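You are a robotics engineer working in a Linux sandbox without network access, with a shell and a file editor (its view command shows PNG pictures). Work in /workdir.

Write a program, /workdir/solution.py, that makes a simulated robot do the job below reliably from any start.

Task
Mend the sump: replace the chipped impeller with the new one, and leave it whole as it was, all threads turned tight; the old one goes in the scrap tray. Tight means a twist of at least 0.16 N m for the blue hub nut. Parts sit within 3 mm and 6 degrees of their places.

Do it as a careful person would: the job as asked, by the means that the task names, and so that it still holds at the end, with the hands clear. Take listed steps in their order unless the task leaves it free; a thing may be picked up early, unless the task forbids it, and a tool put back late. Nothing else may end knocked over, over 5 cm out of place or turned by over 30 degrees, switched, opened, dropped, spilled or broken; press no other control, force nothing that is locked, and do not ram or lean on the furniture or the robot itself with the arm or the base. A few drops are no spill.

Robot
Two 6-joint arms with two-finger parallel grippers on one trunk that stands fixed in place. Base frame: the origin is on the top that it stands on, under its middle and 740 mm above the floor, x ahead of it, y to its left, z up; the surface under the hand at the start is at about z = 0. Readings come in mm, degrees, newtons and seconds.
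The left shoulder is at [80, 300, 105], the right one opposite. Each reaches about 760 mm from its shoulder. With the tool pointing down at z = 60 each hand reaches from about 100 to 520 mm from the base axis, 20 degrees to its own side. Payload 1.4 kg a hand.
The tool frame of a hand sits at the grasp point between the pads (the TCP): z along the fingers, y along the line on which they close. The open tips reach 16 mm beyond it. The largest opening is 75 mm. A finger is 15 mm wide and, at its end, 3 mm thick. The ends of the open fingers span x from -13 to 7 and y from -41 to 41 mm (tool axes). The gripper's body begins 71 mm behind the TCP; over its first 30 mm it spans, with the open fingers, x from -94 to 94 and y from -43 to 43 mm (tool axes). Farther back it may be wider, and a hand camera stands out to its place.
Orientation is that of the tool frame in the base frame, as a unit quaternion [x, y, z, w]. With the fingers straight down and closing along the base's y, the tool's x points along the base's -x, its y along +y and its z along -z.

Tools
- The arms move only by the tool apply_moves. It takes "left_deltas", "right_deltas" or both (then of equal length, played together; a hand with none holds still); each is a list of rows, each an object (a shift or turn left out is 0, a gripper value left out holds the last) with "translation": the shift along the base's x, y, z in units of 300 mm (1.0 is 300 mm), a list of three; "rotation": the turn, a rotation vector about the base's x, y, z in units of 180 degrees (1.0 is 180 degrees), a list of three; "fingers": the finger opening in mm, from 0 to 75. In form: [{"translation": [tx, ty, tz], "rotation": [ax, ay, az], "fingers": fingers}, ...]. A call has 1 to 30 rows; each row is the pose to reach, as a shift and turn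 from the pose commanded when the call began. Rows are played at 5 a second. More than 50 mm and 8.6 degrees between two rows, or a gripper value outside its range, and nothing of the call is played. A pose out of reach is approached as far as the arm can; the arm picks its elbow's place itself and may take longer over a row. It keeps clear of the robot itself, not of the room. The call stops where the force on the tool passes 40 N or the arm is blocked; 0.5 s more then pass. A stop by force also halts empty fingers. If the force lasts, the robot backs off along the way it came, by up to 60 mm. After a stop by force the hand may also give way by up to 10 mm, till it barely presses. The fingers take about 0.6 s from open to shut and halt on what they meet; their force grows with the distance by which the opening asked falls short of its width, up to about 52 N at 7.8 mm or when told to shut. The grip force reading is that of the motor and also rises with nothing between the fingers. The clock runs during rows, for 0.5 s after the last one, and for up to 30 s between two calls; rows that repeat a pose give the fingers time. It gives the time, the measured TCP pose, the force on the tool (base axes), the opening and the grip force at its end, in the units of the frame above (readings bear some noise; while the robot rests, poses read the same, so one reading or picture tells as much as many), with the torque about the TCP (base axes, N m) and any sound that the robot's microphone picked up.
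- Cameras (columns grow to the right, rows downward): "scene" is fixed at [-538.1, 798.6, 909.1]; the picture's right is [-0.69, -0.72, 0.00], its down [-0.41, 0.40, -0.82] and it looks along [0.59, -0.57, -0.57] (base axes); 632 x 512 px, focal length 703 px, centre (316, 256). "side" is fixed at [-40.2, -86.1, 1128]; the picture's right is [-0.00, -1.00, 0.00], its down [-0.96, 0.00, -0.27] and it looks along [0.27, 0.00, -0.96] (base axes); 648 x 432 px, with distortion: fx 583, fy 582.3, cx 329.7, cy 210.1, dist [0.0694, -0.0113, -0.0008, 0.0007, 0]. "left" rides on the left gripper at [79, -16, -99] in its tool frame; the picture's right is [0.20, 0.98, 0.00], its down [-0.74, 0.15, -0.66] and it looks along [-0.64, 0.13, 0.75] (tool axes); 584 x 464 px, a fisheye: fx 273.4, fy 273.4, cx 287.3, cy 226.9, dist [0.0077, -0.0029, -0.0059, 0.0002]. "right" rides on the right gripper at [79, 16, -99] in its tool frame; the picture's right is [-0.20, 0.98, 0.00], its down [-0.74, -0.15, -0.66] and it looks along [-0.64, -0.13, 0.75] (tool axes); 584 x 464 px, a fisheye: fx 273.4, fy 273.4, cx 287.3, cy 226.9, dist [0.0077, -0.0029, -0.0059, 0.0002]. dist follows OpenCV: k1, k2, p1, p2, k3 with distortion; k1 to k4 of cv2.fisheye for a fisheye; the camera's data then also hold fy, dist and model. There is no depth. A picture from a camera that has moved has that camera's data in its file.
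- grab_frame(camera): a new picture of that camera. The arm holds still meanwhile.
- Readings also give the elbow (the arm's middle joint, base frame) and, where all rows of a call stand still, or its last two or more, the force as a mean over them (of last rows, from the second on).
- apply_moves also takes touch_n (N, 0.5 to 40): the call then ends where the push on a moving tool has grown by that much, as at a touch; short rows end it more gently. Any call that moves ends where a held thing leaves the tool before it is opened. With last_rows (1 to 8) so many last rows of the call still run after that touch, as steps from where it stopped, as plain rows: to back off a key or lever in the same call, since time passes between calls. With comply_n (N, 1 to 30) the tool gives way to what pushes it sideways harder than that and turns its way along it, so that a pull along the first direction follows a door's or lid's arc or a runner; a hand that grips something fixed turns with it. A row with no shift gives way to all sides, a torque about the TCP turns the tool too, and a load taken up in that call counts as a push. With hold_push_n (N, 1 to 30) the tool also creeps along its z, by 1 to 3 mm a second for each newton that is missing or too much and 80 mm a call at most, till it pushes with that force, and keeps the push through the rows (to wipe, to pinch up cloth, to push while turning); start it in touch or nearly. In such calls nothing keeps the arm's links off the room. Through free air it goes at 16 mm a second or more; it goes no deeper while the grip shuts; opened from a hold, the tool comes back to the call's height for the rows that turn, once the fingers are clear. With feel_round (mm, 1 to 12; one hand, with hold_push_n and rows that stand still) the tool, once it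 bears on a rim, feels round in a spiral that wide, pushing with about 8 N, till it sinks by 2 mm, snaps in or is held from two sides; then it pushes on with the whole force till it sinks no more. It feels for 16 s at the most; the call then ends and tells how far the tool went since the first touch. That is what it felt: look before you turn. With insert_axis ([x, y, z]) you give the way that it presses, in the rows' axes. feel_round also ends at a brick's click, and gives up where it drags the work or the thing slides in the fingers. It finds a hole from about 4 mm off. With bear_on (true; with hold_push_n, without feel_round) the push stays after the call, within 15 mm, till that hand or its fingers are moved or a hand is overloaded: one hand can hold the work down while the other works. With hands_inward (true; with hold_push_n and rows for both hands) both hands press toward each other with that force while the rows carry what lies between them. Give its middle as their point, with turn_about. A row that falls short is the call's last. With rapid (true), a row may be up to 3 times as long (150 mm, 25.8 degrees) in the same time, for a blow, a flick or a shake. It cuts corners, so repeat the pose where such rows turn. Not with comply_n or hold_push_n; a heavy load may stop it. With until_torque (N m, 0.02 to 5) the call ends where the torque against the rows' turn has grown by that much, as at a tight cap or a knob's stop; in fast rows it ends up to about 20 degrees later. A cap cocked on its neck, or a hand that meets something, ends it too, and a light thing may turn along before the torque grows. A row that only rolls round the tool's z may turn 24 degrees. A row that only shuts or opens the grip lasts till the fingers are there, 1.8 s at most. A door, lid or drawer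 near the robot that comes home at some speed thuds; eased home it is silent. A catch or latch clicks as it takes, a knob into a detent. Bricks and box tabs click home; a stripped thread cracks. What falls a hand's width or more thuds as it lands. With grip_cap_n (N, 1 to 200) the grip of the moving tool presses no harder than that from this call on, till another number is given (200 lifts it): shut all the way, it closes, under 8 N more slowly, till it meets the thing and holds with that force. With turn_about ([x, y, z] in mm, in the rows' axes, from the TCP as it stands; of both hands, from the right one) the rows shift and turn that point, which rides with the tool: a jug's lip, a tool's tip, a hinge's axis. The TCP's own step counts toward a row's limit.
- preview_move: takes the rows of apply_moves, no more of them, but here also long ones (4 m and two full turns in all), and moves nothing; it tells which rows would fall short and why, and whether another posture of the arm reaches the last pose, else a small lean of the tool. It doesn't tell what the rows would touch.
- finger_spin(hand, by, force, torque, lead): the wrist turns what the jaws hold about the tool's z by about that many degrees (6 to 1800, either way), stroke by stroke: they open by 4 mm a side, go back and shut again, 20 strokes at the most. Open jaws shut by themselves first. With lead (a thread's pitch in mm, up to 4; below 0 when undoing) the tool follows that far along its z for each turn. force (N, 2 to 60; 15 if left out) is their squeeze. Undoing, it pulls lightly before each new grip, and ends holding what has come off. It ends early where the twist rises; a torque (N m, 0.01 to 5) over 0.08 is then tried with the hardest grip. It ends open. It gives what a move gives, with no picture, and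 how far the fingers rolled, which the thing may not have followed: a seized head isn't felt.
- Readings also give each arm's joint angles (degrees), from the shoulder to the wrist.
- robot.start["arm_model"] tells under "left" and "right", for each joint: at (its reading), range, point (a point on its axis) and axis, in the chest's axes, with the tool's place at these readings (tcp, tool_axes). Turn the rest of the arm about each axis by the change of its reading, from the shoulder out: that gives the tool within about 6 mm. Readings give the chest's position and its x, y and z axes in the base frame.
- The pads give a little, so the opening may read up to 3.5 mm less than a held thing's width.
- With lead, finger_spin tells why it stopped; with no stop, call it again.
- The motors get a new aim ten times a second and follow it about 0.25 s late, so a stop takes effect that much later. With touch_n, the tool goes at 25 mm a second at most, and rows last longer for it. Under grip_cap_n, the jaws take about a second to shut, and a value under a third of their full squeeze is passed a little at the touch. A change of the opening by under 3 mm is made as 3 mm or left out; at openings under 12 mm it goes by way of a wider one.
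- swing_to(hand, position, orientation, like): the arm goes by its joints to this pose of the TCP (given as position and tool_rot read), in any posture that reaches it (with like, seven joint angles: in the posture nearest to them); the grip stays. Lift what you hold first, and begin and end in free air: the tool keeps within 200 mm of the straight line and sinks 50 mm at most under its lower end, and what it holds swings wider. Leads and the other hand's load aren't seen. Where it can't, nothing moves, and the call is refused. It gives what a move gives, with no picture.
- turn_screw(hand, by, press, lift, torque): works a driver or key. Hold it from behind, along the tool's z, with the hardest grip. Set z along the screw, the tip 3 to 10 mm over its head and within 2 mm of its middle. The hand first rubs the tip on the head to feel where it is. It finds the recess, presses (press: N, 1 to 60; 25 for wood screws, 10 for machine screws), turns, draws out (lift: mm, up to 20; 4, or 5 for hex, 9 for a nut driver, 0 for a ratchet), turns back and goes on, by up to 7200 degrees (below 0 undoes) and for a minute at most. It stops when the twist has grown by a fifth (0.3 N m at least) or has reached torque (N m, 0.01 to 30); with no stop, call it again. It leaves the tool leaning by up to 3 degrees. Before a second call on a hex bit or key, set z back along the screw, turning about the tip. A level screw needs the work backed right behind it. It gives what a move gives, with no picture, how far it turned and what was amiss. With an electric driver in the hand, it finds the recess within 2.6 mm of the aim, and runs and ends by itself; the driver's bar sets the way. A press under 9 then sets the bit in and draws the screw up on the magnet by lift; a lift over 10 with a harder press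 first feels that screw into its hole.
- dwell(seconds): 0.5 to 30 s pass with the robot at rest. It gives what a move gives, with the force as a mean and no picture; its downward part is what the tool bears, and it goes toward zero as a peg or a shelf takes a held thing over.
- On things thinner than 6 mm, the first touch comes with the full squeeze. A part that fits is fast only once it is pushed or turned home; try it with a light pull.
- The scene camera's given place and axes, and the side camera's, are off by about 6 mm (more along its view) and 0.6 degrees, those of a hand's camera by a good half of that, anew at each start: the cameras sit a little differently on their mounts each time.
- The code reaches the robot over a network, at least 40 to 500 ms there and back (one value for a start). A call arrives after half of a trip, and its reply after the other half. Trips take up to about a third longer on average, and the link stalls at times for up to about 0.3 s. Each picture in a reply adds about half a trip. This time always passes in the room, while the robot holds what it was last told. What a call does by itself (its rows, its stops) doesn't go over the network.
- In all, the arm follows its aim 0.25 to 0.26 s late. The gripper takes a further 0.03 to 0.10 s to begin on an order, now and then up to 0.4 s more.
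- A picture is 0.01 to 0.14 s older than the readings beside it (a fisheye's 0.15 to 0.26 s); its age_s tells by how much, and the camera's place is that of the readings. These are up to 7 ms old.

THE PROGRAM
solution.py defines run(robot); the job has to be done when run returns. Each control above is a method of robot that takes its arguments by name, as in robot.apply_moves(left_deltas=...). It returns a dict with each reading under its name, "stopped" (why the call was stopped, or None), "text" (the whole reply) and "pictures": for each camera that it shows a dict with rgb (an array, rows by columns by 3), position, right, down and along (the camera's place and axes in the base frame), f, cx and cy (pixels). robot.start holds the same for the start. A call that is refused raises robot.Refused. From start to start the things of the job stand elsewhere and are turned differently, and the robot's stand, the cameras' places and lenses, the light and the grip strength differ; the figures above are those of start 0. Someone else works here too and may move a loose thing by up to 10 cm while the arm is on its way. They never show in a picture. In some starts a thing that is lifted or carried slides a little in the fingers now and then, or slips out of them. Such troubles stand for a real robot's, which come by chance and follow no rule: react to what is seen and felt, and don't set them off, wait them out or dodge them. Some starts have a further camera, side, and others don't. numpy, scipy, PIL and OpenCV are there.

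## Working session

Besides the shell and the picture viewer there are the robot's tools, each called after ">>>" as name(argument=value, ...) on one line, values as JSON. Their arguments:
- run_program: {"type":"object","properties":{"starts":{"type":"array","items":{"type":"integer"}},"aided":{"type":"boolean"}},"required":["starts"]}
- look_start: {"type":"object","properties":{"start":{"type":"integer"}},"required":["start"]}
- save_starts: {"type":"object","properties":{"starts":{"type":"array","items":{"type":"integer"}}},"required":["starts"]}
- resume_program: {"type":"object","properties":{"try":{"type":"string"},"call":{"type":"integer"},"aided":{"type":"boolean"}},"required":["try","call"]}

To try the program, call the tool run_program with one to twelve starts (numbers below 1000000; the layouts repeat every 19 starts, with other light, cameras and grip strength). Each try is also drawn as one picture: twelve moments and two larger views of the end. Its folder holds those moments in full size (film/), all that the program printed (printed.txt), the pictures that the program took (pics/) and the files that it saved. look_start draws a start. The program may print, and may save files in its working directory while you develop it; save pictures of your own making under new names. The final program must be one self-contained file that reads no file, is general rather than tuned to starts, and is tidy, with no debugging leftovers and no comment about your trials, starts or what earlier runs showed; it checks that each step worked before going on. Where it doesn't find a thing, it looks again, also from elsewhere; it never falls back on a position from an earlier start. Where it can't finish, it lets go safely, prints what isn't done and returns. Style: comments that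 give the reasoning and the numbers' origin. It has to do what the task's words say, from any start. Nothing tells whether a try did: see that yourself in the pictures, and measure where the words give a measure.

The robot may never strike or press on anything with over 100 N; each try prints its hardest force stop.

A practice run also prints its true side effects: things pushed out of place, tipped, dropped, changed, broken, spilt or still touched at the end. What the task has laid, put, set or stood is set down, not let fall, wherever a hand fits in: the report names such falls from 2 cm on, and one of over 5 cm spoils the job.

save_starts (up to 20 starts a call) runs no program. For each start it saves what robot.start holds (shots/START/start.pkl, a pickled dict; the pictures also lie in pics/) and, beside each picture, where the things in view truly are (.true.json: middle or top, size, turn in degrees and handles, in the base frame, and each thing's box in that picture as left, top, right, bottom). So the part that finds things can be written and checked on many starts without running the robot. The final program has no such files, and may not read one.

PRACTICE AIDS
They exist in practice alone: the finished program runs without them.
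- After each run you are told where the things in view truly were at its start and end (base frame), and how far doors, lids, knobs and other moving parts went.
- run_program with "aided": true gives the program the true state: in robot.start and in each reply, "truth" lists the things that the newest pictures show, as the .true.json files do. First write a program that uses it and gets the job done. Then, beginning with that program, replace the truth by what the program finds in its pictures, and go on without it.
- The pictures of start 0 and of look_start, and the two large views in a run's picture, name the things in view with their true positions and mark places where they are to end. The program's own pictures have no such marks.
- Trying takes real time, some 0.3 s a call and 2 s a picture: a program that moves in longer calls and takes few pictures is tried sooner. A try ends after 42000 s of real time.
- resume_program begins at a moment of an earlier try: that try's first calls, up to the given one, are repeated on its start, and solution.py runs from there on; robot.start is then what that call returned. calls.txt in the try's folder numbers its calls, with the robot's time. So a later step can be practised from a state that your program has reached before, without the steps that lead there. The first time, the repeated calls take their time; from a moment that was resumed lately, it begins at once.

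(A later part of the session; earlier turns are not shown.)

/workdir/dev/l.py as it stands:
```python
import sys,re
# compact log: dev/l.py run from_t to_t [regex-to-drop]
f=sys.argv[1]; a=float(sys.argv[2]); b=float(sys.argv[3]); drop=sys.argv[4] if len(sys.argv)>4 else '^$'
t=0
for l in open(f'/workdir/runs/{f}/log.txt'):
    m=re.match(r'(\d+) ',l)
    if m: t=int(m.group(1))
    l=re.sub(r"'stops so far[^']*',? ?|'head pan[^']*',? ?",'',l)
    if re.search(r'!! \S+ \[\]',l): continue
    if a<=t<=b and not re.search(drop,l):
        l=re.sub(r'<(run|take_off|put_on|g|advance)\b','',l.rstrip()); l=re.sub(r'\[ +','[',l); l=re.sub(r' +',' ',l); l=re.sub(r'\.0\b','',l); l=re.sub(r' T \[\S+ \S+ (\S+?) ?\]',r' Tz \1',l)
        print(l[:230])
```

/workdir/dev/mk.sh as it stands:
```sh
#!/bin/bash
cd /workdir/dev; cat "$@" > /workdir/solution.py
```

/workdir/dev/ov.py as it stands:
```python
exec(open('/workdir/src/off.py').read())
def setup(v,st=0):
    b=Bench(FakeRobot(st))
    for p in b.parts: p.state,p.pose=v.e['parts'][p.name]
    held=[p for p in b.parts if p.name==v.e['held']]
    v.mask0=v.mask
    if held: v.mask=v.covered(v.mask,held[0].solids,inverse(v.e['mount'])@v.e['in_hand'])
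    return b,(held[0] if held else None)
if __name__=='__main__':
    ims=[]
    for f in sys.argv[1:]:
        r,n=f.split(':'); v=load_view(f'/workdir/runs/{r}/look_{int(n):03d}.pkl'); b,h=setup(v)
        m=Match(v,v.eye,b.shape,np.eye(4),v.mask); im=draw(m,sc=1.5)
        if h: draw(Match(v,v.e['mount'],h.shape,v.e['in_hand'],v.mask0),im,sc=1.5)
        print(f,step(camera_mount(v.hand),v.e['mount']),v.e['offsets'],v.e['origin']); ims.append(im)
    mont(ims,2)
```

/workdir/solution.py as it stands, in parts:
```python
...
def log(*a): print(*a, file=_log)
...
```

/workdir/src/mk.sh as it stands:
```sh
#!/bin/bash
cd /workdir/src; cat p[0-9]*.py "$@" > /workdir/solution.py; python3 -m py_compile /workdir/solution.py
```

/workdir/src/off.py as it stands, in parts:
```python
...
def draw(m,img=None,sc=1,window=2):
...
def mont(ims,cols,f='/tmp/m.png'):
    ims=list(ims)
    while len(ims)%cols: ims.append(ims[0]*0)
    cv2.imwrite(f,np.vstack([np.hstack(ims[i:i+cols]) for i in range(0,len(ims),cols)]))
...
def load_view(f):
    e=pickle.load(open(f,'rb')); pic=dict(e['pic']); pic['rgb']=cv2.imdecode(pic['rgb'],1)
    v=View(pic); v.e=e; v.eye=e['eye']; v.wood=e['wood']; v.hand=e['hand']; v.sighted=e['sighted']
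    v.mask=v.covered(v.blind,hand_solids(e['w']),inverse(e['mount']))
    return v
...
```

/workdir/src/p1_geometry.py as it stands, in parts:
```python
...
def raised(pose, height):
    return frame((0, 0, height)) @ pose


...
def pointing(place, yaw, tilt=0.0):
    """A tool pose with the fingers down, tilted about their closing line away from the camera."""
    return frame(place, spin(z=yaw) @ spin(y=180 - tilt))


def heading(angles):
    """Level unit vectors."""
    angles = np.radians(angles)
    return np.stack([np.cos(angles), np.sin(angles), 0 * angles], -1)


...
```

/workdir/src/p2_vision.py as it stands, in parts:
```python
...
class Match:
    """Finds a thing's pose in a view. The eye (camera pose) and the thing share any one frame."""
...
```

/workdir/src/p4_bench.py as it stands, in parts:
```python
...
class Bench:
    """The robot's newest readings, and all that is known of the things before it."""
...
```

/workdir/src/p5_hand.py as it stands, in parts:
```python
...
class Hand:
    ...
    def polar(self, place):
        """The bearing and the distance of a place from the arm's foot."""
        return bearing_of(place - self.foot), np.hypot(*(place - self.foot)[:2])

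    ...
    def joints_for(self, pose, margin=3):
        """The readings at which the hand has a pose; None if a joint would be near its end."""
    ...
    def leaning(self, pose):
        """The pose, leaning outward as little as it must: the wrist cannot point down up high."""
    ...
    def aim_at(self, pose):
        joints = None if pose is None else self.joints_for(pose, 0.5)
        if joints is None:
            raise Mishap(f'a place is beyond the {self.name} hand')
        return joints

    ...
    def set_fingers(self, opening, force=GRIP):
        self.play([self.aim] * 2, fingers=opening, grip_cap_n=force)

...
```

```bash
cd /workdir; cat > /tmp/sl.py <<'E'
import re,sys,glob,numpy as np
for f in sorted(glob.glob('/workdir/runs/02[45]_*/log.txt')):
    prev=None
    for n,l in enumerate(open(f)):
        if n>3000: break
        if 'left the tool' in l: print(f.split('/')[3],l[:60])
        m=re.match(r'(\d+) (\w) (\S+) \[(.*?)\] yaw (\S+) tilt (\S+) F \[(.*?)\].*part \[(.*?)\] sl (\S+) \(\[(.*?)\], (\S+), (\S+)\)',l)
        if not m:
            if re.match(r'\d+ ',l): prev=None
            if 'LOOK' in l: prev=None if prev is None else (None,)+prev[1:]
            continue
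        p=np.array(m[8].split(),float); t=np.array(m[10].split(','),float); d=t-p; tl=float(m[12])-float(m[9]); F=np.array(m[7].split(),float)
        if prev is not None and prev[0] is not None and 'travel' not in m[3] and (np.linalg.norm(d-prev[0])>3.5 or abs(tl-prev[1])>4): print(f.split('/')[3],m[1],m[3],(d-prev[0]).round(1),round(tl-prev[1],1),F)
        prev=(d,tl)
E
python3 /tmp/sl.py | head -60; grep -h "meet the robot" runs/025_start{0,11,12}/log.txt | cut -c1-200; grep -B3 "meet the robot" runs/025_start{0,11,12}/log.txt | grep -v "!!\|LOOK" | cut -c1-170
```

```text
025_start10 415 slide<lower<set_down [-2.2 -1.4 -5.2] -1.2 [ 0.3 -1.1  1.1]
025_start10 416 slide<lift<empty [4.2 0.9 2.1] 1.5 [-2.8 -7.2 22.5]
025_start10    !! 685.3 ['stops so far: 1, the hardest at 41 N', 'stoppe
025_start11 565 settle<fit<put_on [-1.9  1.1 -8.8] 0.3 [ 0.6 -0.1  1.7]
025_start11 567 relax<comes_up<empty [ 1.9 -1.4  8.3] -0.9 [-2.3  1.3 30.1]
025_start12 706 slide<lower<snap_on [-1.2  1.9 -6.5] 0.5 [-0.8  0.4  1. ]
025_start12 707 relax<comes_up<empty [ 2.1 -1.   6.7] 0.6 [-1.5 -3.  34.4]
025_start14 594 press<snap_on<g [-3.3  1.1 -9.7] -0.6 [ 1.6 -3.   7.5]
025_start14 678 press<snap_on<g [-0.8  0.7 -9.1] 0.2 [ 0.3 -0.1  3.2]
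025_start14 680 relax<comes_up<empty [0.  0.4 9. ] 0.1 [ 2.5  8.9 33.9]
025_start17 670 press<snap_on<g [-2.6  0.7 -8.3] 1.1 [-0.7  1.6  1.5]
025_start17 671 relax<comes_up<empty [ 1.7 -1.4  7.3] -1.1 [-0.9 -2.5 32.5]
025_start17 758 slide<lower<snap_on [-1.9  4.4 -7.1] -2.3 [ 0.3 -0.7  3.4]
025_start17 759 relax<comes_up<empty [ 2.7 -4.1  6.1] 1.6 [ 1.  -4.9 26.7]
025_start18 564 snap_on<g<fit [ 2.8  1.4 -1.6] 0.3 [-0.9  0.6 -1.6]
025_start3 603 press<snap_on<g [-2.2  2.2 -9.8] -0.7 [-1.5  1.8  1.9]
025_start3 604 relax<comes_up<empty [ 1.5 -2.1  4.3] -1.9 [ 2.6 -1.5 25.2]
025_start3 781 start_nut<g<fit [-0.5  2.3 -0.9] -6.0 [ 2.7 -1.7  4.3]
025_start3 783 relax<comes_up<start_nut [-0.5  0.4 -0.2] -5.7 [ 5.  -1.8  1.5]
025_start3 784 comes_up<start_nut<g [-1.1  0.3 -1.8] -4.3 [ 7.1 -5.8  0.7]
025_start3 786 relax<fit<put_on [ 0.1  0.8 -1.8] -5.8 [ 2.8 -1.9  4.9]
   !! 372.5 ["left hand out of reach, approached as far as the arm can: row 1 (row 1: the arm would meet the robot's body; short by 6.0 mm and 0.0 degrees)"]
   !! 358.1 ["left hand out of reach, approached as far as the arm can: row 29 (row 29: the arm would meet the robot's body; short by 9.0 mm and 10.0 degrees)"]
   !! 432.6 ["left hand out of reach, approached as far as the arm can: row 1 (row 1: the arm would meet the robot's body; short by 5.0 mm and 0.0 degrees)"]
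   !! 626.4 ["left hand out of reach, approached as far as the arm can: row 1 (row 1: the arm would meet the robot's body; short by 3.0 mm and 0.0 degrees)"]
runs/025_start0/log.txt-370 l slide<set_down<park [-148.5  -45.3   39.4] yaw 165 tilt 2.0 F [-0.4  0.1  1.3] T [0.06 0.   0.  ] w 32.8 part [-150.1  -45.6   17.3] sl 0.7 
runs/025_start0/log.txt-371 l settle<set_down<park [-148.4  -44.5   35.7] yaw 165 tilt 1.7 F [ 1.7 -2.8  2.1] T [ 0.04  0.07 -0.05] w 32.8 part [-149.9  -44.6   13.6] sl 
runs/025_start0/log.txt-372 l settle<set_down<park [-148.3  -45.1   34.8] yaw 165 tilt 1.7 F [ 0.1 -0.1  0.7] T [ 0.04  0.   -0.02] w 32.8 part [-149.8  -45.2   12.7] sl 
--
runs/025_start11/log.txt-349 l undo_nut<pick_up<take_off [ -3.   -1.1 156.9] yaw -1 tilt 2.9 F [ 2.2 -3.7  2.6] T [ 0.01  0.   -0.05] w 32.5 part [ -2.8  -1.2 136.3] sl 0
runs/025_start11/log.txt-350 l slide<lift<pick_up [ -4.9  -1.  158.4] yaw -1 tilt 3.0 F [-2.2  3.4 -3.4] T [-0.01 -0.04 -0.03] w 32.5 part [ -4.6  -1.1 137.8] sl 0.5 ([22
--
runs/025_start12/log.txt-430 l travel<set_down<park [-149.3 -103.5   73.3] yaw 165 tilt 4.6 F [ 1.  -0.9  0.3] T [ 0.04  0.   -0.01] w 33.0 part [-150.3 -103.5   53.1] sl
--
runs/025_start12/log.txt-623 l settle<reach_for<fetch [-206.1   64.3   48.6] yaw -90 tilt 0.2 F [-0.9  0.7  0.8] T [ 0.01 -0.02  0.01] w 29.0 
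runs/025_start12/log.txt-624 l settle<reach_for<fetch [-206.1   64.6   45.5] yaw -90 tilt 0.4 F [-1.8 -1.4  0.5] T [ 0.04 -0.03  0.06] w 29.0 
runs/025_start12/log.txt-625 l slide<reach_for<fetch [-206.    64.1   29.3] yaw -90 tilt 0.3 F [-0.5 -0.3  1.9] T [0.06 0.   0.01] w 29.0 
```

```bash
cd /workdir; grep -n "FIND spray\|STEP" runs/025_start1/log.txt | cut -c1-200; grep -B2 "FIND spray" runs/025_start1/log.txt | grep LOOK | cut -c1-100; cat src/off.py
```

```text
1:STEP 0 c0 begin
194:STEP 44 c22 take_off hub nut
337:STEP 436 c161 take_off spray arm
364:  FIND spray arm False [  14.3 -449.5    0.4] yaw 135.0 spray_arm_shape:0.33/24 d[ 0.4 -0.7 -0.8  0.3 -0.2  0.1] spray_arm_shape:0.27/18 d[ 4.1  0.1 -3.7  0.2 -0.1 -2.3]
365:STEP 488 !!!! Mishap the spray arm is not where it was
366:STEP 488 c187 search spray arm
369:  FIND spray arm False [  14.3 -449.5    0.4] yaw 135.0 spray_arm_shape:0.52/22 d[-2.2  1.9  7.5 -0.1 -0.3 -0.9] spray_arm_shape:0.31/19 d[-1.1  0.7  3.9  0.  -0.2 -0.5]
372:  FIND spray arm False [  14.3 -449.5    0.4] yaw 135.0 spray_arm_shape:0.31/19 d[-1.1  0.7  3.9  0.  -0.2 -0.5] spray_arm_shape:0.28/25 d[ 3.9 -3.6  1.2 -0.   0.1 -1.5]
375:  FIND spray arm False [  14.3 -449.5    0.4] yaw 135.0 spray_arm_shape:0.32/28 d[ 0.8 -0.9 -0.1  0.2  0.2 -1.6] spray_arm_shape:0.25/13 d[ 6.6 -1.9  3.3 -0.1 -0.  -4.1]
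398:  FIND spray arm False [  14.3 -449.5    0.4] yaw 135.0 spray_arm_shape:0.20/10 d[ 3.   0.4  4.8 -0.7 -0.  -1.1] spray_arm_shape:0.25/21 d[-3.8  6.8  6.   0.2 -0.   1.9]
401:STEP 544 !!!! GiveUp the spray arm is nowhere to be seen
  LOOK 20 r False shape:0.00/0 d[0. 0. 0. 0. 0. 0.] S [233.1 -39.6   0.5] 
  LOOK 21 r False shape:0.00/0 d[0. 0. 0. 0. 0. 0.] S [232.8 -39.6   0.5] 
  LOOK 22 r False shape:0.00/0 d[0. 0. 0. 0. 0. 0.] S [233.  -39.6   0.5] 
  LOOK 23 r False shape:0.00/0 d[0. 0. 0. 0. 0. 0.] S [233.3 -39.6   0.4] 
  LOOK 33 r True shape:0.92/35 d[ 1.5  0.9 -3.1 -0.3  0.2 -0.2] S [231.2 -39.6   1.7] 
# offline helpers
import os; os.environ['OMP_NUM_THREADS']='1'; os.environ['OPENBLAS_NUM_THREADS']='1'
import glob,pickle,sys,time
for _f in sorted(glob.glob('/workdir/src/p[0-9]*.py')): exec(compile(open(_f).read(),_f,'exec'))
np.set_printoptions(suppress=True,linewidth=200,precision=2)
def draw(m,img=None,sc=1,window=2):
    v=m.view
    if img is None: img=cv2.resize(np.uint8(np.clip(v.image,0,255))[...,::-1],None,fx=sc,fy=sc,interpolation=cv2.INTER_CUBIC)
    P,uv,n,t=m.outline()
    if not len(P): return img
    o,c=v.edge_offsets(uv,n,t,window)
    for p,a,b in zip(uv,o,c):
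        cv2.circle(img,tuple(np.int32(((p+.5)*sc-.5)*16)),16,(0,255,0) if b>.035 and abs(a)<1 else (0,0,255),-1,cv2.LINE_AA,4)
    return img
def mont(ims,cols,f='/tmp/m.png'):
    ims=list(ims)
    while len(ims)%cols: ims.append(ims[0]*0)
    cv2.imwrite(f,np.vstack([np.hstack(ims[i:i+cols]) for i in range(0,len(ims),cols)]))
def find_mount(view,name,w):
    eye=camera_mount(name); e=finger_edges(w)
    m=Match(view,eye,lambda _:[(e,[])],np.eye(4),view.blind)
    m.seek(lattice(*[np.arange(-8,8.1)]*3),eye[:3,3],2.5).fit([3,3,3,.25,.25,.25],eye[:3,3],(4,3,2,2))
    return inverse(m.pose)@eye,m
def old_snap(f,closed=True,st=0):
    h='left' if 'left' in f else 'right'
    d=pickle.load(open(f'/workdir/shots/{st}/start.pkl','rb')); M,_=find_mount(View(d['pictures'][h]),h,74.9)
    e=pickle.load(open(f'/workdir/runs/{f}.pkl','rb')); v=View(e['pic']); mk=v.covered(v.blind,hand_solids(e['w']),inverse(M))
    dq=np.array({'left':[-.41,.75,-.39,1.28,.13,-1.94],'right':[-0.41,1.16,-0.94,2.25,1.27,-2.09]}[h])
    T=frame((-283,-60,0))@Chain(d,h).forward(e['q']+dq)[0]
    m=Match(v,T@M,lambda eye:sump_layers(eye,closed),np.eye(4),mk).fit([4,4,4,.5,.5,.5],T[:3,3],(8,5,3,2,2))
    T=inverse(m.pose)@T
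    return v,T,M,mk,m,e
def top(v,eye,c,z,half,res):
    G=lattice(np.arange(-half[0],half[0],res),np.arange(-half[1],half[1],res),[z]).reshape(len(np.arange(-half[0],half[0],res)),-1,3)
    return sample(v.image,v.pixels(placed(inverse(eye)@c,G)))
def load_view(f):
    e=pickle.load(open(f,'rb')); pic=dict(e['pic']); pic['rgb']=cv2.imdecode(pic['rgb'],1)
    v=View(pic); v.e=e; v.eye=e['eye']; v.wood=e['wood']; v.hand=e['hand']; v.sighted=e['sighted']
    v.mask=v.covered(v.blind,hand_solids(e['w']),inverse(e['mount']))
    return v
class FakeRobot:
    def __init__(s,st): s.start=pickle.load(open(f'/workdir/shots/{st}/start.pkl','rb'))
def mapimg(a): return np.ascontiguousarray(a[::-1,::-1])
```

```bash
cd /workdir; cat > /tmp/a.py <<'E'
exec(open('/workdir/dev/ov.py').read().split("if __name__")[0])
ims=[]
for n in (20,21):
    v=load_view(f'/workdir/runs/025_start1/look_{n:03d}.pkl'); b,h=setup(v,1)
    print(v.e['truth'] and [(t['name'],t.get('centre'),t.get('yaw')) for t in v.e['truth']])
    ims.append(draw(Match(v,v.eye,b.arm.shape,v.e['parts']['spray arm'][1],v.mask),sc=1.3))
mont(ims,2)
E
python3 /tmp/a.py; python3 dev/l.py 025_start1 470 490 | cut -c1-180
```

```text
[('new impeller', [311.0, 137.0, 11.0], -41.0), ('filter screen', [233.0, -40.0, 83.0], -90.0), ('spare spray arm', [248.0, -489.0, 10.0], 135.0), ('blue hub nut', [83.0, 50.0, 10.0], -138.0), ('scrap tray', None, 103.0), ('white key cap', [298.0, 350.0, 14.0], -95.0), ('purple key cap', [298.0, 410.0, 14.0], -85.0), ('panel fascia', [183.0, 375.0, 21.0], -92.0), ('red key cap', [298.0, 470.0, 14.0], -100.0), ('thumb nut', [368.0, 440.0, 8.0], -90.0), ('sump leaflet', [478.0, -366.0, 133.0], -86.0), ('grey bonnet', [123.0, -700.0, 30.0], -90.0), ('scrap tray', [238.0, -238.0, 13.0], -77.0), ('steel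 plunger', [33.0, -718.0, 25.0], -90.0), ('grey bonnet', [123.0, -785.0, 30.0], -90.0), ('plunger block', [33.0, -740.0, 8.0], -90.0)]
[('new impeller', [311.0, 137.0, 11.0], -41.0), ('filter screen', [233.0, -40.0, 83.0], -90.0), ('spare spray arm', [248.0, -489.0, 10.0], 135.0), ('blue hub nut', [83.0, 50.0, 10.0], -138.0), ('scrap tray', None, 103.0), ('white key cap', [298.0, 350.0, 14.0], -95.0), ('purple key cap', [298.0, 410.0, 14.0], -85.0), ('panel fascia', [183.0, 375.0, 21.0], -92.0), ('red key cap', [298.0, 470.0, 14.0], -100.0), ('thumb nut', [368.0, 440.0, 8.0], -90.0), ('sump leaflet', [478.0, -366.0, 133.0], -86.0), ('scrap tray', [238.0, -238.0, 13.0], -77.0), ('grey bonnet', [123.0, -700.0, 30.0], -90.0), ('steel plunger', [33.0, -718.0, 25.0], -90.0), ('grey bonnet', [123.0, -785.0, 30.0], -90.0), ('plunger block', [33.0, -740.0, 8.0], -90.0)]
477 r travel<set_down<park [18.1 -453.1 71.3] yaw -44 tilt 0.5 F [1. 0.6 -0.4] Tz 0.03 w 40.9 part [17.6 -452.8 52.1] sl 0.3 ([251, -488, 62], 133, 1)
 LOOK 19 r False spray_arm_shape:0.83/58 d[0. 0. -4.4 -0.2 -1.9 1. ] shape:0.00/0 d[0. 0. 0. 0. 0. 0.] S [233.1 -39.6 0.5] inhand [2. 0.2 20.8]
480 r slide<set_down<park [16.3 -453.6 37.6] yaw -42 tilt 0.7 F [3.9 -2.8 -0.1] Tz -0.03 w 40.9 part [15. -452.3 16.7] sl 0.3 ([250, -490, 26], 135, 1)
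481 r settle<set_down<park [15.8 -451.2 33.1] yaw -42 tilt 0.8 F [-0.4 -1.9 0.2] Tz 0.06 w 40.9 part [14.3 -450. 12.3] sl 0.2 ([247, -489, 22], 135, 1)
482 r slide<lower<set_down [15.9 -450.9 20.7] yaw -41 tilt 0.8 F [-0.6 0.5 4.4] Tz 0.02 w 40.9 part [14.4 -449.7 -0.1] sl 0.2 ([248, -489, 10], 135, 0)
483 r relax<set_down<park [15.7 -450.7 21.2] yaw -41 tilt 0.8 F [0. -1.1 1.4] Tz -0.01 w 40.9 part [14.3 -449.5 0.4] sl 0.2 ([248, -489, 10], 135, 0)
484 r set_fingers<let_go<set_down [16.4 -450.8 21.6] yaw -41 tilt 0.9 F [0.2 -0.5 0. ] Tz 0. w 55
486 r slide<set_down<park [15.8 -448. 82.1] yaw -41 tilt 0.6 F [-0.5 0.1 0.2] Tz 0. w 55
487 r set_fingers<park [15.8 -448. 82.1] yaw -41 tilt 0.6 F [-0.1 0.9 -0.6] Tz -0.01 w 75
 LOOK 20 r False shape:0.00/0 d[0. 0. 0. 0. 0. 0.] S [233.1 -39.6 0.5]
 FIND spray arm False [14.3 -449.5 0.4] yaw 135 spray_arm_shape:0.33/24 d[0.4 -0.7 -0.8 0.3 -0.2 0.1] spray_arm_shape:0.27/18 d[4.1 0.1 -3.7 0.2 -0.1 -2.3]
STEP 488 !!!! Mishap the spray arm is not where it was
STEP 488 c187 search spray arm
490 r travel<search [-3.7 -427.1 175.3] yaw -44 tilt 2.2 F [2.6 -1.1 0.7] Tz 0. w 75
 LOOK 21 r False shape:0.00/0 d[0. 0. 0. 0. 0. 0.] S [232.8 -39.6 0.5]
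 FIND spray arm False [14.3 -449.5 0.4] yaw 135 spray_arm_shape:0.52/22 d[-2.2 1.9 7.5 -0.1 -0.3 -0.9] spray_arm_shape:0.31/19 d[-1.1 0.7 3.9 0. -0.2 -0.5]
```

View /tmp/m.png

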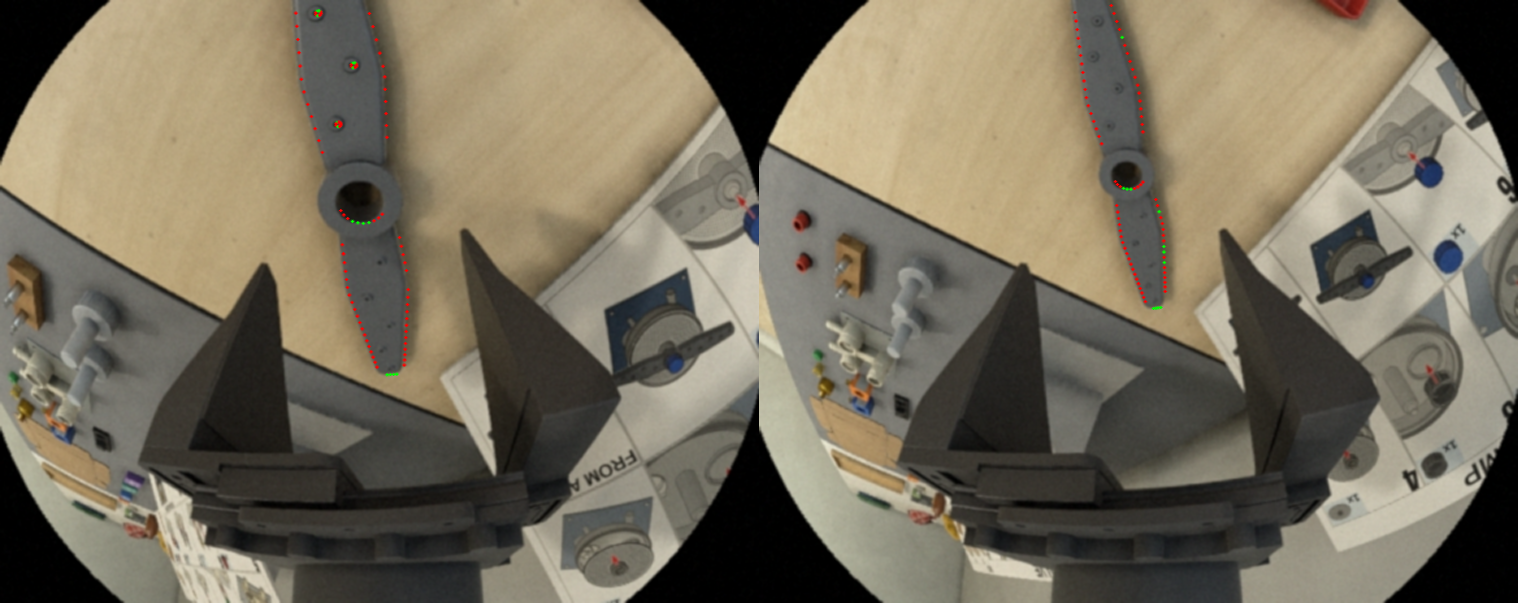

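```bash
cd /workdir/src; cat > d_prev.py <<'E'

def run(robot):
    import re
    b = Bench(robot); h = Hand(b, 'left'); h.origin = np.zeros(3)
    print(h.chain.limits.round().tolist())
    for place in (21, 173), (28, 124), (64, 130), (109, -22):
        log('place', place)
        for tilt in (-10, 0, 12, 24):
            row = []
            for yaw in range(-180, 180, 20):
                p = pointing((*place, 26), yaw, tilt)
                poses = [h.leaning(raised(p, z)) for z in (60, 0)]
                if any(x is None for x in poses) or h.joints_for(p) is None: row.append(f'{yaw}:J'); continue
                rows = h.rows([h.aim_at(x) for x in poses])
                t = robot.preview_move(left_deltas=rows)['text']
                if 'fall short' not in t: row.append(f'{yaw}:OK'); continue
                if not hasattr(b, 'shown'): b.shown = 1; log(t)
                row.append(f'{yaw}:' + '/'.join(f'r{a}{"B" if "body" in w else "?"}{s}' for a, w, s in re.findall(r'row (\d+): ([^;]*); short by (\d+)', t)))
            log(tilt, *row)
E
./mk.sh d_prev.py dev.py
```

```text
(no output)
```

>>> run_program(starts=[13], aided=true)

```text
start 13: the program ran to its end; ended at 26 s after 193 calls; force stops 0; side effects: none; picture: runs/026_start13/film.png
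truly, at the start (base frame, mm): new impeller middle [21.0, 173.0, 11.0], turned 14.0 degrees; filter screen middle [333.0, 110.0, 83.0], turned -90.0 degrees; spare spray arm middle [333.0, 110.0, 104.0], turned -90.0 degrees; blue hub nut middle [333.0, 110.0, 125.0], turned -90.0 degrees; scrap tray top [360.0, -156.0, 4.0], turned 61.0 degrees; scrap tray middle [360.0, -156.0, 13.0], turned -119.0 degrees; sump leaflet middle [563.0, -146.0, 133.0], turned -94.0 degrees; white key cap middle [398.0, 500.0, 14.0], turned -95.0 degrees; panel fascia middle [283.0, 525.0, 21.0], turned -92.0 degrees; purple key cap middle [398.0, 560.0, 14.0], turned -85.0 degrees; thumb nut middle [468.0, 590.0, 8.0], turned -90.0 degrees; grey bonnet middle [223.0, -550.0, 30.0], turned -90.0 degrees; red key cap middle [398.0, 620.0, 14.0], turned -100.0 degrees; thumb nut middle [468.0, 660.0, 8.0], turned -90.0 degrees; steel plunger middle [133.0, -568.0, 25.0], turned -90.0 degrees; grey bonnet middle [223.0, -635.0, 30.0], turned -90.0 degrees
truly, at the end (base frame, mm): new impeller middle [21.0, 173.0, 11.0], turned 14.0 degrees; filter screen middle [333.0, 110.0, 83.0], turned -90.0 degrees; spare spray arm middle [333.0, 110.0, 104.0], turned -90.0 degrees; blue hub nut middle [333.0, 110.0, 125.0], turned -90.0 degrees; scrap tray top [360.0, -156.0, 4.0], turned 61.0 degrees; scrap tray middle [360.0, -156.0, 13.0], turned -119.0 degrees; sump leaflet middle [563.0, -146.0, 133.0], turned -94.0 degrees; white key cap middle [398.0, 500.0, 14.0], turned -95.0 degrees; panel fascia middle [283.0, 525.0, 21.0], turned -92.0 degrees; purple key cap middle [398.0, 560.0, 14.0], turned -85.0 degrees; thumb nut middle [468.0, 590.0, 8.0], turned -90.0 degrees; grey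 bonnet middle [223.0, -550.0, 30.0], turned -90.0 degrees; red key cap middle [398.0, 620.0, 14.0], turned -100.0 degrees; thumb nut middle [468.0, 660.0, 8.0], turned -90.0 degrees; steel plunger middle [133.0, -568.0, 25.0], turned -90.0 degrees; grey bonnet middle [223.0, -635.0, 30.0], turned -90.0 degrees
[[-148.0, 173.0], [-88.0, 118.0], [2.0, 175.0], [-88.0, 88.0], [2.0, 178.0], [-118.0, 118.0]]
```

```bash
cd /workdir; cut -c1-330 runs/026_start13/log.txt
```

```text
place (21, 173)
left hand would fall short: row 1, 2 (row 1: the arm would meet the robot's body; short by 179.0 mm and 81.0 degrees; no clear posture reaches the last pose from here)
-10 -180:r1B179 -160:OK -140:r2B15 -120:r2B34 -100:r2B54 -80:r2B49 -60:r2B52 -40:r2B52 -20:r2B52 0:r1B87 20:r1B102 40:J 60:J 80:J 100:J 120:r1B151 140:r1B160 160:r1B169
0 -180:r1B115 -160:r1B95 -140:r2B36 -120:r1B62 -100:r1B104 -80:r1B110 -60:r2B50 -40:r2B50 -20:r1B68 0:r1B94 20:r1B107 40:J 60:J 80:J 100:J 120:J 140:r1B151 160:r1B161
12 -180:r1B115 -160:r1B101 -140:r2B58 -120:r1B101 -100:r1B128 -80:r1B145 -60:r2B52 -40:r2B52 -20:r1B80 0:r1B100 20:J 40:J 60:J 80:J 100:J 120:J 140:r1?144 160:r1?160
24 -180:r1B111 -160:r1B99 -140:r1B42 -120:r1B111 -100:r1B148 -80:r1B166 -60:r1B172 -40:r1B53 -20:r1B87 0:J 20:J 40:J 60:J 80:J 100:J 120:J 140:J 160:r1?170
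place (28, 124)
-10 -180:r1?184 -160:r1B35 -140:r1B40 -120:r1B19 -100:r2B53 -80:r1B11 -60:r2B45 -40:OK -20:OK 0:OK 20:r2B16 40:J 60:J 80:J 100:J 120:J 140:r1B158 160:r1B171
0 -180:OK -160:r2B56 -140:r1B13 -120:r1B6 -100:r2B29 -80:r2B40 -60:r2B29 -40:OK -20:OK 0:OK 20:r2B5 40:J 60:J 80:J 100:J 120:J 140:r1?154 160:r1?172
12 -180:OK -160:OK -140:OK -120:r2B19 -100:r2B22 -80:OK -60:OK -40:OK -20:OK 0:OK 20:J 40:J 60:J 80:J 100:J 120:J 140:J 160:r1?178
24 -180:OK -160:OK -140:OK -120:r1B98 -100:r1B140 -80:r1B155 -60:OK -40:OK -20:OK 0:OK 20:J 40:J 60:J 80:J 100:J 120:J 140:J 160:r1?183
place (64, 130)
-10 -180:r1?163 -160:r2B46 -140:r1B10 -120:r2B19 -100:OK -80:r2B41 -60:OK -40:OK -20:OK 0:OK 20:r2B14 40:r2B26 60:J 80:J 100:J 120:J 140:r1B130 160:r1?146
0 -180:OK -160:OK -140:OK -120:OK -100:OK -80:OK -60:OK -40:OK -20:OK 0:OK 20:r2B7 40:J 60:J 80:J 100:J 120:J 140:J 160:r1?151
12 -180:OK -160:OK -140:OK -120:OK -100:r2B43 -80:r2B11 -60:OK -40:OK -20:OK 0:OK 20:OK 40:J 60:J 80:J 100:J 120:J 140:J 160:r1?157
24 -180:OK -160:r2B4 -140:OK -120:r2B31 -100:r1B98 -80:r1B121 -60:OK -40:OK -20:r2B6 0:OK 20:J 40:J 60:J 80:J 100:J 120:J 140:J 160:J
place (109, -22)
-10 -180:r1?218 -160:r1B31 -140:r2B48 -120:OK -100:OK -80:OK -60:OK -40:OK -20:OK 0:OK 20:OK 40:OK 60:J 80:J 100:J 120:J 140:J 160:r1?201
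0 -180:r2B26 -160:r1B10 -140:r2B34 -120:OK -100:OK -80:OK -60:OK -40:OK -20:OK 0:OK 20:OK 40:OK 60:J 80:J 100:J 120:J 140:J 160:r1?204
12 -180:OK -160:r2B14 -140:r2B15 -120:OK -100:OK -80:OK -60:OK -40:OK -20:r1B7 0:OK 20:OK 40:J 60:J 80:J 100:J 120:J 140:J 160:J
24 -180:OK -160:OK -140:OK -120:OK -100:OK -80:OK -60:OK -40:r2B15 -20:r1B31 0:r1B41 20:OK 40:J 60:J 80:J 100:J 120:J 140:J 160:J
real 41.14215040206909 cpu 7.130033684
```

```bash
cd /workdir; python3 - <<'E'
import cv2,numpy as np,glob
a=cv2.imread('runs/026_start13/pics/000_scene.png'); print(glob.glob('runs/026_start13/pics/*.png'))
a=cv2.resize(a,None,fx=2,fy=2,interpolation=cv2.INTER_CUBIC); cv2.imwrite('/tmp/m.png',a)
E
```

```text
['runs/026_start13/pics/000_scene.png', 'runs/026_start13/pics/000_left.png', 'runs/026_start13/pics/000_right.png', 'runs/026_start13/pics/000_side.png']
```

View /tmp/m.png

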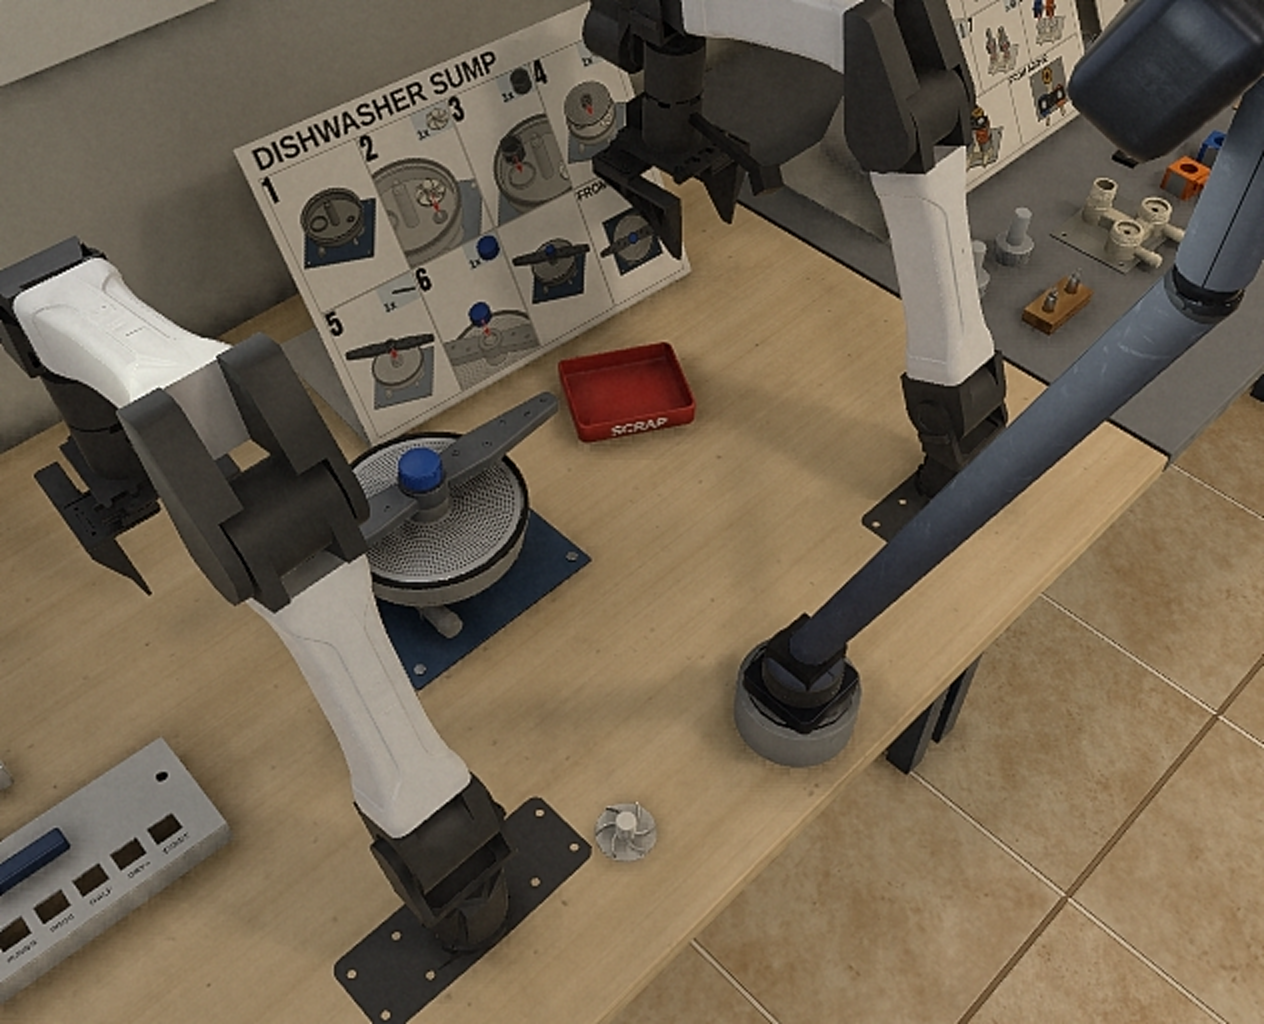

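```bash
cd /workdir/src; cat > d_prev.py <<'E'

def run(robot):
    import re
    b = Bench(robot); h = Hand(b, 'left'); h.origin = np.zeros(3)
    for place in (21, 173), (28, 124):
        log('place', place)
        for tilt in (-24, -16, -8, 0, 8, 16, 24):
            row = []
            for roll in range(-105, 106, 15):
                bearing, out = h.polar(np.array([*place, 0]))
                p = pointing((*place, 26), bearing + roll, tilt)
                poses = [h.leaning(pointing(h.foot + heading(bearing * k / 4) * 220 + (0, 0, 150), (bearing + roll) * k / 4, tilt * k / 4)) for k in range(1, 5)]
                poses += [h.leaning(raised(p, z)) for z in (60, -6)]
                if any(x is None for x in poses) or h.joints_for(p) is None: row.append(f'{roll}:J'); continue
                rows = h.rows([h.aim_at(x) for x in poses])
                t = robot.preview_move(left_deltas=rows)['text']
                if 'fall short' not in t: row.append(f'{roll}:OK'); continue
                row.append(f'{roll}:' + '/'.join(f'r{a}{"B" if "body" in w else "?"}{s}' for a, w, s in re.findall(r'row (\d+): ([^;]*); short by (\d+)', t)))
            log(tilt, *row)
E
./mk.sh d_prev.py dev.py
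```

```text
(no output)
```

>>> run_program(starts=[13], aided=true)

```text
start 13: the program ran to its end; ended at 26 s after 206 calls; force stops 0; side effects: none; picture: runs/027_start13/film.png
truly, at the start (base frame, mm): new impeller middle [21.0, 173.0, 11.0], turned 14.0 degrees; filter screen middle [333.0, 110.0, 83.0], turned -90.0 degrees; spare spray arm middle [333.0, 110.0, 104.0], turned -90.0 degrees; blue hub nut middle [333.0, 110.0, 125.0], turned -90.0 degrees; scrap tray top [360.0, -156.0, 4.0], turned 61.0 degrees; scrap tray middle [360.0, -156.0, 13.0], turned -119.0 degrees; sump leaflet middle [563.0, -146.0, 133.0], turned -94.0 degrees; white key cap middle [398.0, 500.0, 14.0], turned -95.0 degrees; panel fascia middle [283.0, 525.0, 21.0], turned -92.0 degrees; purple key cap middle [398.0, 560.0, 14.0], turned -85.0 degrees; thumb nut middle [468.0, 590.0, 8.0], turned -90.0 degrees; grey bonnet middle [223.0, -550.0, 30.0], turned -90.0 degrees; red key cap middle [398.0, 620.0, 14.0], turned -100.0 degrees; thumb nut middle [468.0, 660.0, 8.0], turned -90.0 degrees; steel plunger middle [133.0, -568.0, 25.0], turned -90.0 degrees; grey bonnet middle [223.0, -635.0, 30.0], turned -90.0 degrees
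truly, at the end (base frame, mm): new impeller middle [21.0, 173.0, 11.0], turned 14.0 degrees; filter screen middle [333.0, 110.0, 83.0], turned -90.0 degrees; spare spray arm middle [333.0, 110.0, 104.0], turned -90.0 degrees; blue hub nut middle [333.0, 110.0, 125.0], turned -90.0 degrees; scrap tray top [360.0, -156.0, 4.0], turned 61.0 degrees; scrap tray middle [360.0, -156.0, 13.0], turned -119.0 degrees; sump leaflet middle [563.0, -146.0, 133.0], turned -94.0 degrees; white key cap middle [398.0, 500.0, 14.0], turned -95.0 degrees; panel fascia middle [283.0, 525.0, 21.0], turned -92.0 degrees; purple key cap middle [398.0, 560.0, 14.0], turned -85.0 degrees; thumb nut middle [468.0, 590.0, 8.0], turned -90.0 degrees; grey bonnet middle [223.0, -550.0, 30.0], turned -90.0 degrees; red key cap middle [398.0, 620.0, 14.0], turned -100.0 degrees; thumb nut middle [468.0, 660.0, 8.0], turned -90.0 degrees; steel plunger middle [133.0, -568.0, 25.0], turned -90.0 degrees; grey bonnet middle [223.0, -635.0, 30.0], turned -90.0 degrees
```

```bash
cd /workdir; cut -c1-330 runs/027_start13/log.txt
```

```text
place (21, 173)
-24 -105:r4?95 -90:r4B91 -75:r4?47 -60:r4B74 -45:r4B63 -30:r4B81 -15:r4B72 0:r4B56 15:r4B41 30:r4B24 45:r4B8 60:r6B54 75:r6B54 90:r6B54 105:r6B54
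-16 -105:r4?40 -90:r4?44 -75:r4?47 -60:r4B65 -45:r4B58 -30:r4B81 -15:r4B71 0:r4B56 15:r4B41 30:r4B25 45:r4B11 60:r6B54 75:r6B54 90:r6B54 105:r6B54
-8 -105:r4?39 -90:r4?43 -75:r4?47 -60:r4B53 -45:r4B52 -30:r4B75 -15:r4B69 0:r4B56 15:r4B43 30:r4B27 45:r4B14 60:r6B54 75:r6B54 90:r6B54 105:r6B54
0 -105:r4?39 -90:r4?44 -75:r4?47 -60:r4B46 -45:r4B36 -30:r4B35 -15:r4B64 0:r4B54 15:r4B41 30:r4B25 45:r4B11 60:r6B53 75:r6B53 90:r6B53 105:r6B53
8 -105:r4B40 -90:r4?44 -75:r4?48 -60:r4B38 -45:r4B27 -30:r4B13 -15:r4B12 0:r4B50 15:r4B38 30:r4B24 45:r4B10 60:r6B54 75:r6B54 90:r6B54 105:r6B53
16 -105:r4B42 -90:r4B47 -75:r4?50 -60:r4B27 -45:r4B16 -30:r4B4 -15:r5B20 0:r5B19 15:r4B34 30:r4B21 45:r4B7 60:r6B54 75:r6B54 90:r6B54 105:r6B53
24 -105:J -90:r4?50 -75:r4?54 -60:r4B15 -45:r6B11 -30:r5B15 -15:r5B36 0:r5B35 15:r6B60 30:r4B15 45:r6B54 60:r6B54 75:r4B4 90:r4B20 105:J
place (28, 124)
-24 -105:r4?89 -90:r4?42 -75:r4B62 -60:r4B53 -45:r4B42 -30:r4B56 -15:r4B49 0:r4B32 15:r4B13 30:r5B52 45:r6B58 60:OK 75:OK 90:OK 105:OK
-16 -105:r4?37 -90:r4?41 -75:r4B50 -60:r4B42 -45:r4B37 -30:r4B47 -15:r4B47 0:r4B32 15:r4B15 30:r5B45 45:r6B46 60:OK 75:OK 90:OK 105:OK
-8 -105:r4?37 -90:r4?41 -75:r4B40 -60:r4B32 -45:r4B31 -30:r4B37 -15:r4B46 0:r4B32 15:r4B16 30:r5B47 45:r6B34 60:OK 75:OK 90:OK 105:OK
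0 -105:r4?37 -90:r4?41 -75:r4B34 -60:r4B24 -45:r4B13 -30:r4B17 -15:r4B41 0:r4B29 15:r4B15 30:r6B44 45:r6B20 60:OK 75:OK 90:OK 105:OK
8 -105:r4?38 -90:r4?41 -75:r4B25 -60:r4B14 -45:r4B3 -30:r6B19 -15:OK 0:r4B25 15:r4B12 30:r6B8 45:r6B7 60:OK 75:OK 90:OK 105:OK
16 -105:r4?38 -90:r4?44 -75:r4B15 -60:r4B4 -45:OK -30:OK -15:r6B43 0:r4B16 15:r4B8 30:OK 45:OK 60:OK 75:OK 90:OK 105:OK
24 -105:J -90:r4?48 -75:OK -60:OK -45:OK -30:r6B27 -15:r5B3 0:r5B3 15:OK 30:OK 45:OK 60:OK 75:OK 90:OK 105:J
real 47.01649832725525 cpu 5.699361734
```

```bash
cd /workdir/src; cat > d_prev.py <<'E'

def run(robot):
    import re
    b = Bench(robot); h = Hand(b, 'left'); h.origin = np.zeros(3)
    for w in 75, 29:
      if w == 75: extra = dict(fingers=29); tilts = (0,)
      else: h.set_fingers(w); extra = {}; tilts = (-16, -8, 0, 8, 16, 24, 32, 40)
      for place in (21, 173), :
        log('place', place, w)
        for tilt in tilts:
            row = []
            for roll in range(-105, 106, 15):
                bearing, out = h.polar(np.array([*place, 0]))
                p = pointing((*place, 26), bearing + roll, tilt)
                poses = [h.leaning(pointing(h.foot + heading(bearing * k / 4) * (220 + (out - 220) * k / 4) + (0, 0, 150), (bearing + roll) * k / 4, tilt * k / 4)) for k in range(1, 5)]
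                poses += [h.leaning(raised(p, z)) for z in (60, -6)]
                if any(x is None for x in poses) or h.joints_for(p) is None: row.append(f'{roll}:J'); continue
                rows = [dict(r, **extra) for r in h.rows([h.aim_at(x) for x in poses])]
                t = robot.preview_move(left_deltas=rows)['text']
                if 'fall short' not in t: row.append(f'{roll}:OK'); continue
                row.append(f'{roll}:' + '/'.join(f'r{a}{"B" if "body" in w else "?"}{s}' for a, w, s in re.findall(r'row (\d+): ([^;]*); short by (\d+)', t)))
            log(tilt, *row)
E
./mk.sh d_prev.py dev.py
```

```text
(no output)
```

>>> run_program(starts=[13], aided=true)

```text
start 13: the program ran to its end; ended at 18 s after 118 calls; force stops 0; side effects: none; picture: runs/028_start13/film.png
truly, at the start (base frame, mm): new impeller middle [21.0, 173.0, 11.0], turned 14.0 degrees; filter screen middle [333.0, 110.0, 83.0], turned -90.0 degrees; spare spray arm middle [333.0, 110.0, 104.0], turned -90.0 degrees; blue hub nut middle [333.0, 110.0, 125.0], turned -90.0 degrees; scrap tray top [360.0, -156.0, 4.0], turned 61.0 degrees; scrap tray middle [360.0, -156.0, 13.0], turned -119.0 degrees; sump leaflet middle [563.0, -146.0, 133.0], turned -94.0 degrees; white key cap middle [398.0, 500.0, 14.0], turned -95.0 degrees; panel fascia middle [283.0, 525.0, 21.0], turned -92.0 degrees; purple key cap middle [398.0, 560.0, 14.0], turned -85.0 degrees; thumb nut middle [468.0, 590.0, 8.0], turned -90.0 degrees; grey bonnet middle [223.0, -550.0, 30.0], turned -90.0 degrees; red key cap middle [398.0, 620.0, 14.0], turned -100.0 degrees; thumb nut middle [468.0, 660.0, 8.0], turned -90.0 degrees; steel plunger middle [133.0,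 -568.0, 25.0], turned -90.0 degrees; grey bonnet middle [223.0, -635.0, 30.0], turned -90.0 degrees
truly, at the end (base frame, mm): new impeller middle [21.0, 173.0, 11.0], turned 14.0 degrees; filter screen middle [333.0, 110.0, 83.0], turned -90.0 degrees; spare spray arm middle [333.0, 110.0, 104.0], turned -90.0 degrees; blue hub nut middle [333.0, 110.0, 125.0], turned -90.0 degrees; scrap tray top [360.0, -156.0, 4.0], turned 61.0 degrees; scrap tray middle [360.0, -156.0, 13.0], turned -119.0 degrees; sump leaflet middle [563.0, -146.0, 133.0], turned -94.0 degrees; white key cap middle [398.0, 500.0, 14.0], turned -95.0 degrees; panel fascia middle [283.0, 525.0, 21.0], turned -92.0 degrees; purple key cap middle [398.0, 560.0, 14.0], turned -85.0 degrees; thumb nut middle [468.0, 590.0, 8.0], turned -90.0 degrees; grey bonnet middle [223.0, -550.0, 30.0], turned -90.0 degrees; red key cap middle [398.0, 620.0, 14.0], turned -100.0 degrees; thumb nut middle [468.0, 660.0, 8.0], turned -90.0 degrees; steel plunger middle [133.0, -568.0, 25.0], turned -90.0 degrees; grey bonnet middle [223.0, -635.0, 30.0], turned -90.0 degrees
```

```bash
cd /workdir; cut -c1-330 runs/028_start13/log.txt
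```

```text
place (21, 173) 75
0 -105:r4?34 -90:r4?36 -75:r4?39 -60:OK -45:OK -30:r6B45 -15:r6B55 0:r6B51 15:OK 30:r6B53 45:r6B54 60:r6B54 75:r6B54 90:r6B54 105:r6B54
4 l set_fingers<run<run [395.3 296.3 117.6] yaw -0 tilt 1.2 F [ 0.1  0.1 -0.5] T [ 0.02 -0.01 -0.01] w 28.4 
place (21, 173) 29
-16 -105:r4?54 -90:r4?30 -75:r4?32 -60:OK -45:OK -30:r6B5 -15:r5B21 0:r5B21 15:r5B7 30:r6B4 45:OK 60:r6B16 75:r6B20 90:r6B30 105:r6B42
-8 -105:r4?31 -90:r4?34 -75:r4?38 -60:OK -45:OK -30:r6B30 -15:r6B36 0:r6B29 15:OK 30:OK 45:r6B11 60:r6B19 75:r6B19 90:r6B28 105:r6B41
0 -105:r4?34 -90:r4?36 -75:r4?39 -60:OK -45:OK -30:r6B45 -15:r6B55 0:r6B51 15:OK 30:r6B6 45:r6B17 60:r6B20 75:r6B19 90:r6B26 105:r6B38
8 -105:r4?36 -90:r4?38 -75:r4?40 -60:r6B4 -45:OK -30:r6B62 -15:r5B7 0:r5B4 15:r6B25 30:r6B15 45:r6B20 60:r6B23 75:r6B19 90:r6B24 105:r6B34
16 -105:r4?37 -90:r4?39 -75:r4?42 -60:r6B15 -45:OK -30:r5B5 -15:r5B23 0:r5B20 15:r6B45 30:r6B21 45:r6B24 60:r6B24 75:r6B19 90:r6B22 105:r6B39
24 -105:J -90:J -75:r4?43 -60:r6B22 -45:r6B11 -30:r5B16 -15:r5B36 0:r5B35 15:r6B62 30:r6B24 45:r6B26 60:r6B25 75:r6B19 90:J 105:J
32 -105:J -90:J -75:J -60:r6B24 -45:r6B19 -30:r5B26 -15:r5B51 0:r5B49 15:r5B15 30:r6B28 45:r6B28 60:r6B26 75:J 90:J 105:J
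40 -105:J -90:J -75:J -60:J -45:r6B25 -30:r5B40 -15:r5B64 0:r5B64 15:r5B34 30:r6B29 45:r6B31 60:J 75:J 90:J 105:J
real 27.389451265335083 cpu 4.833650452
```

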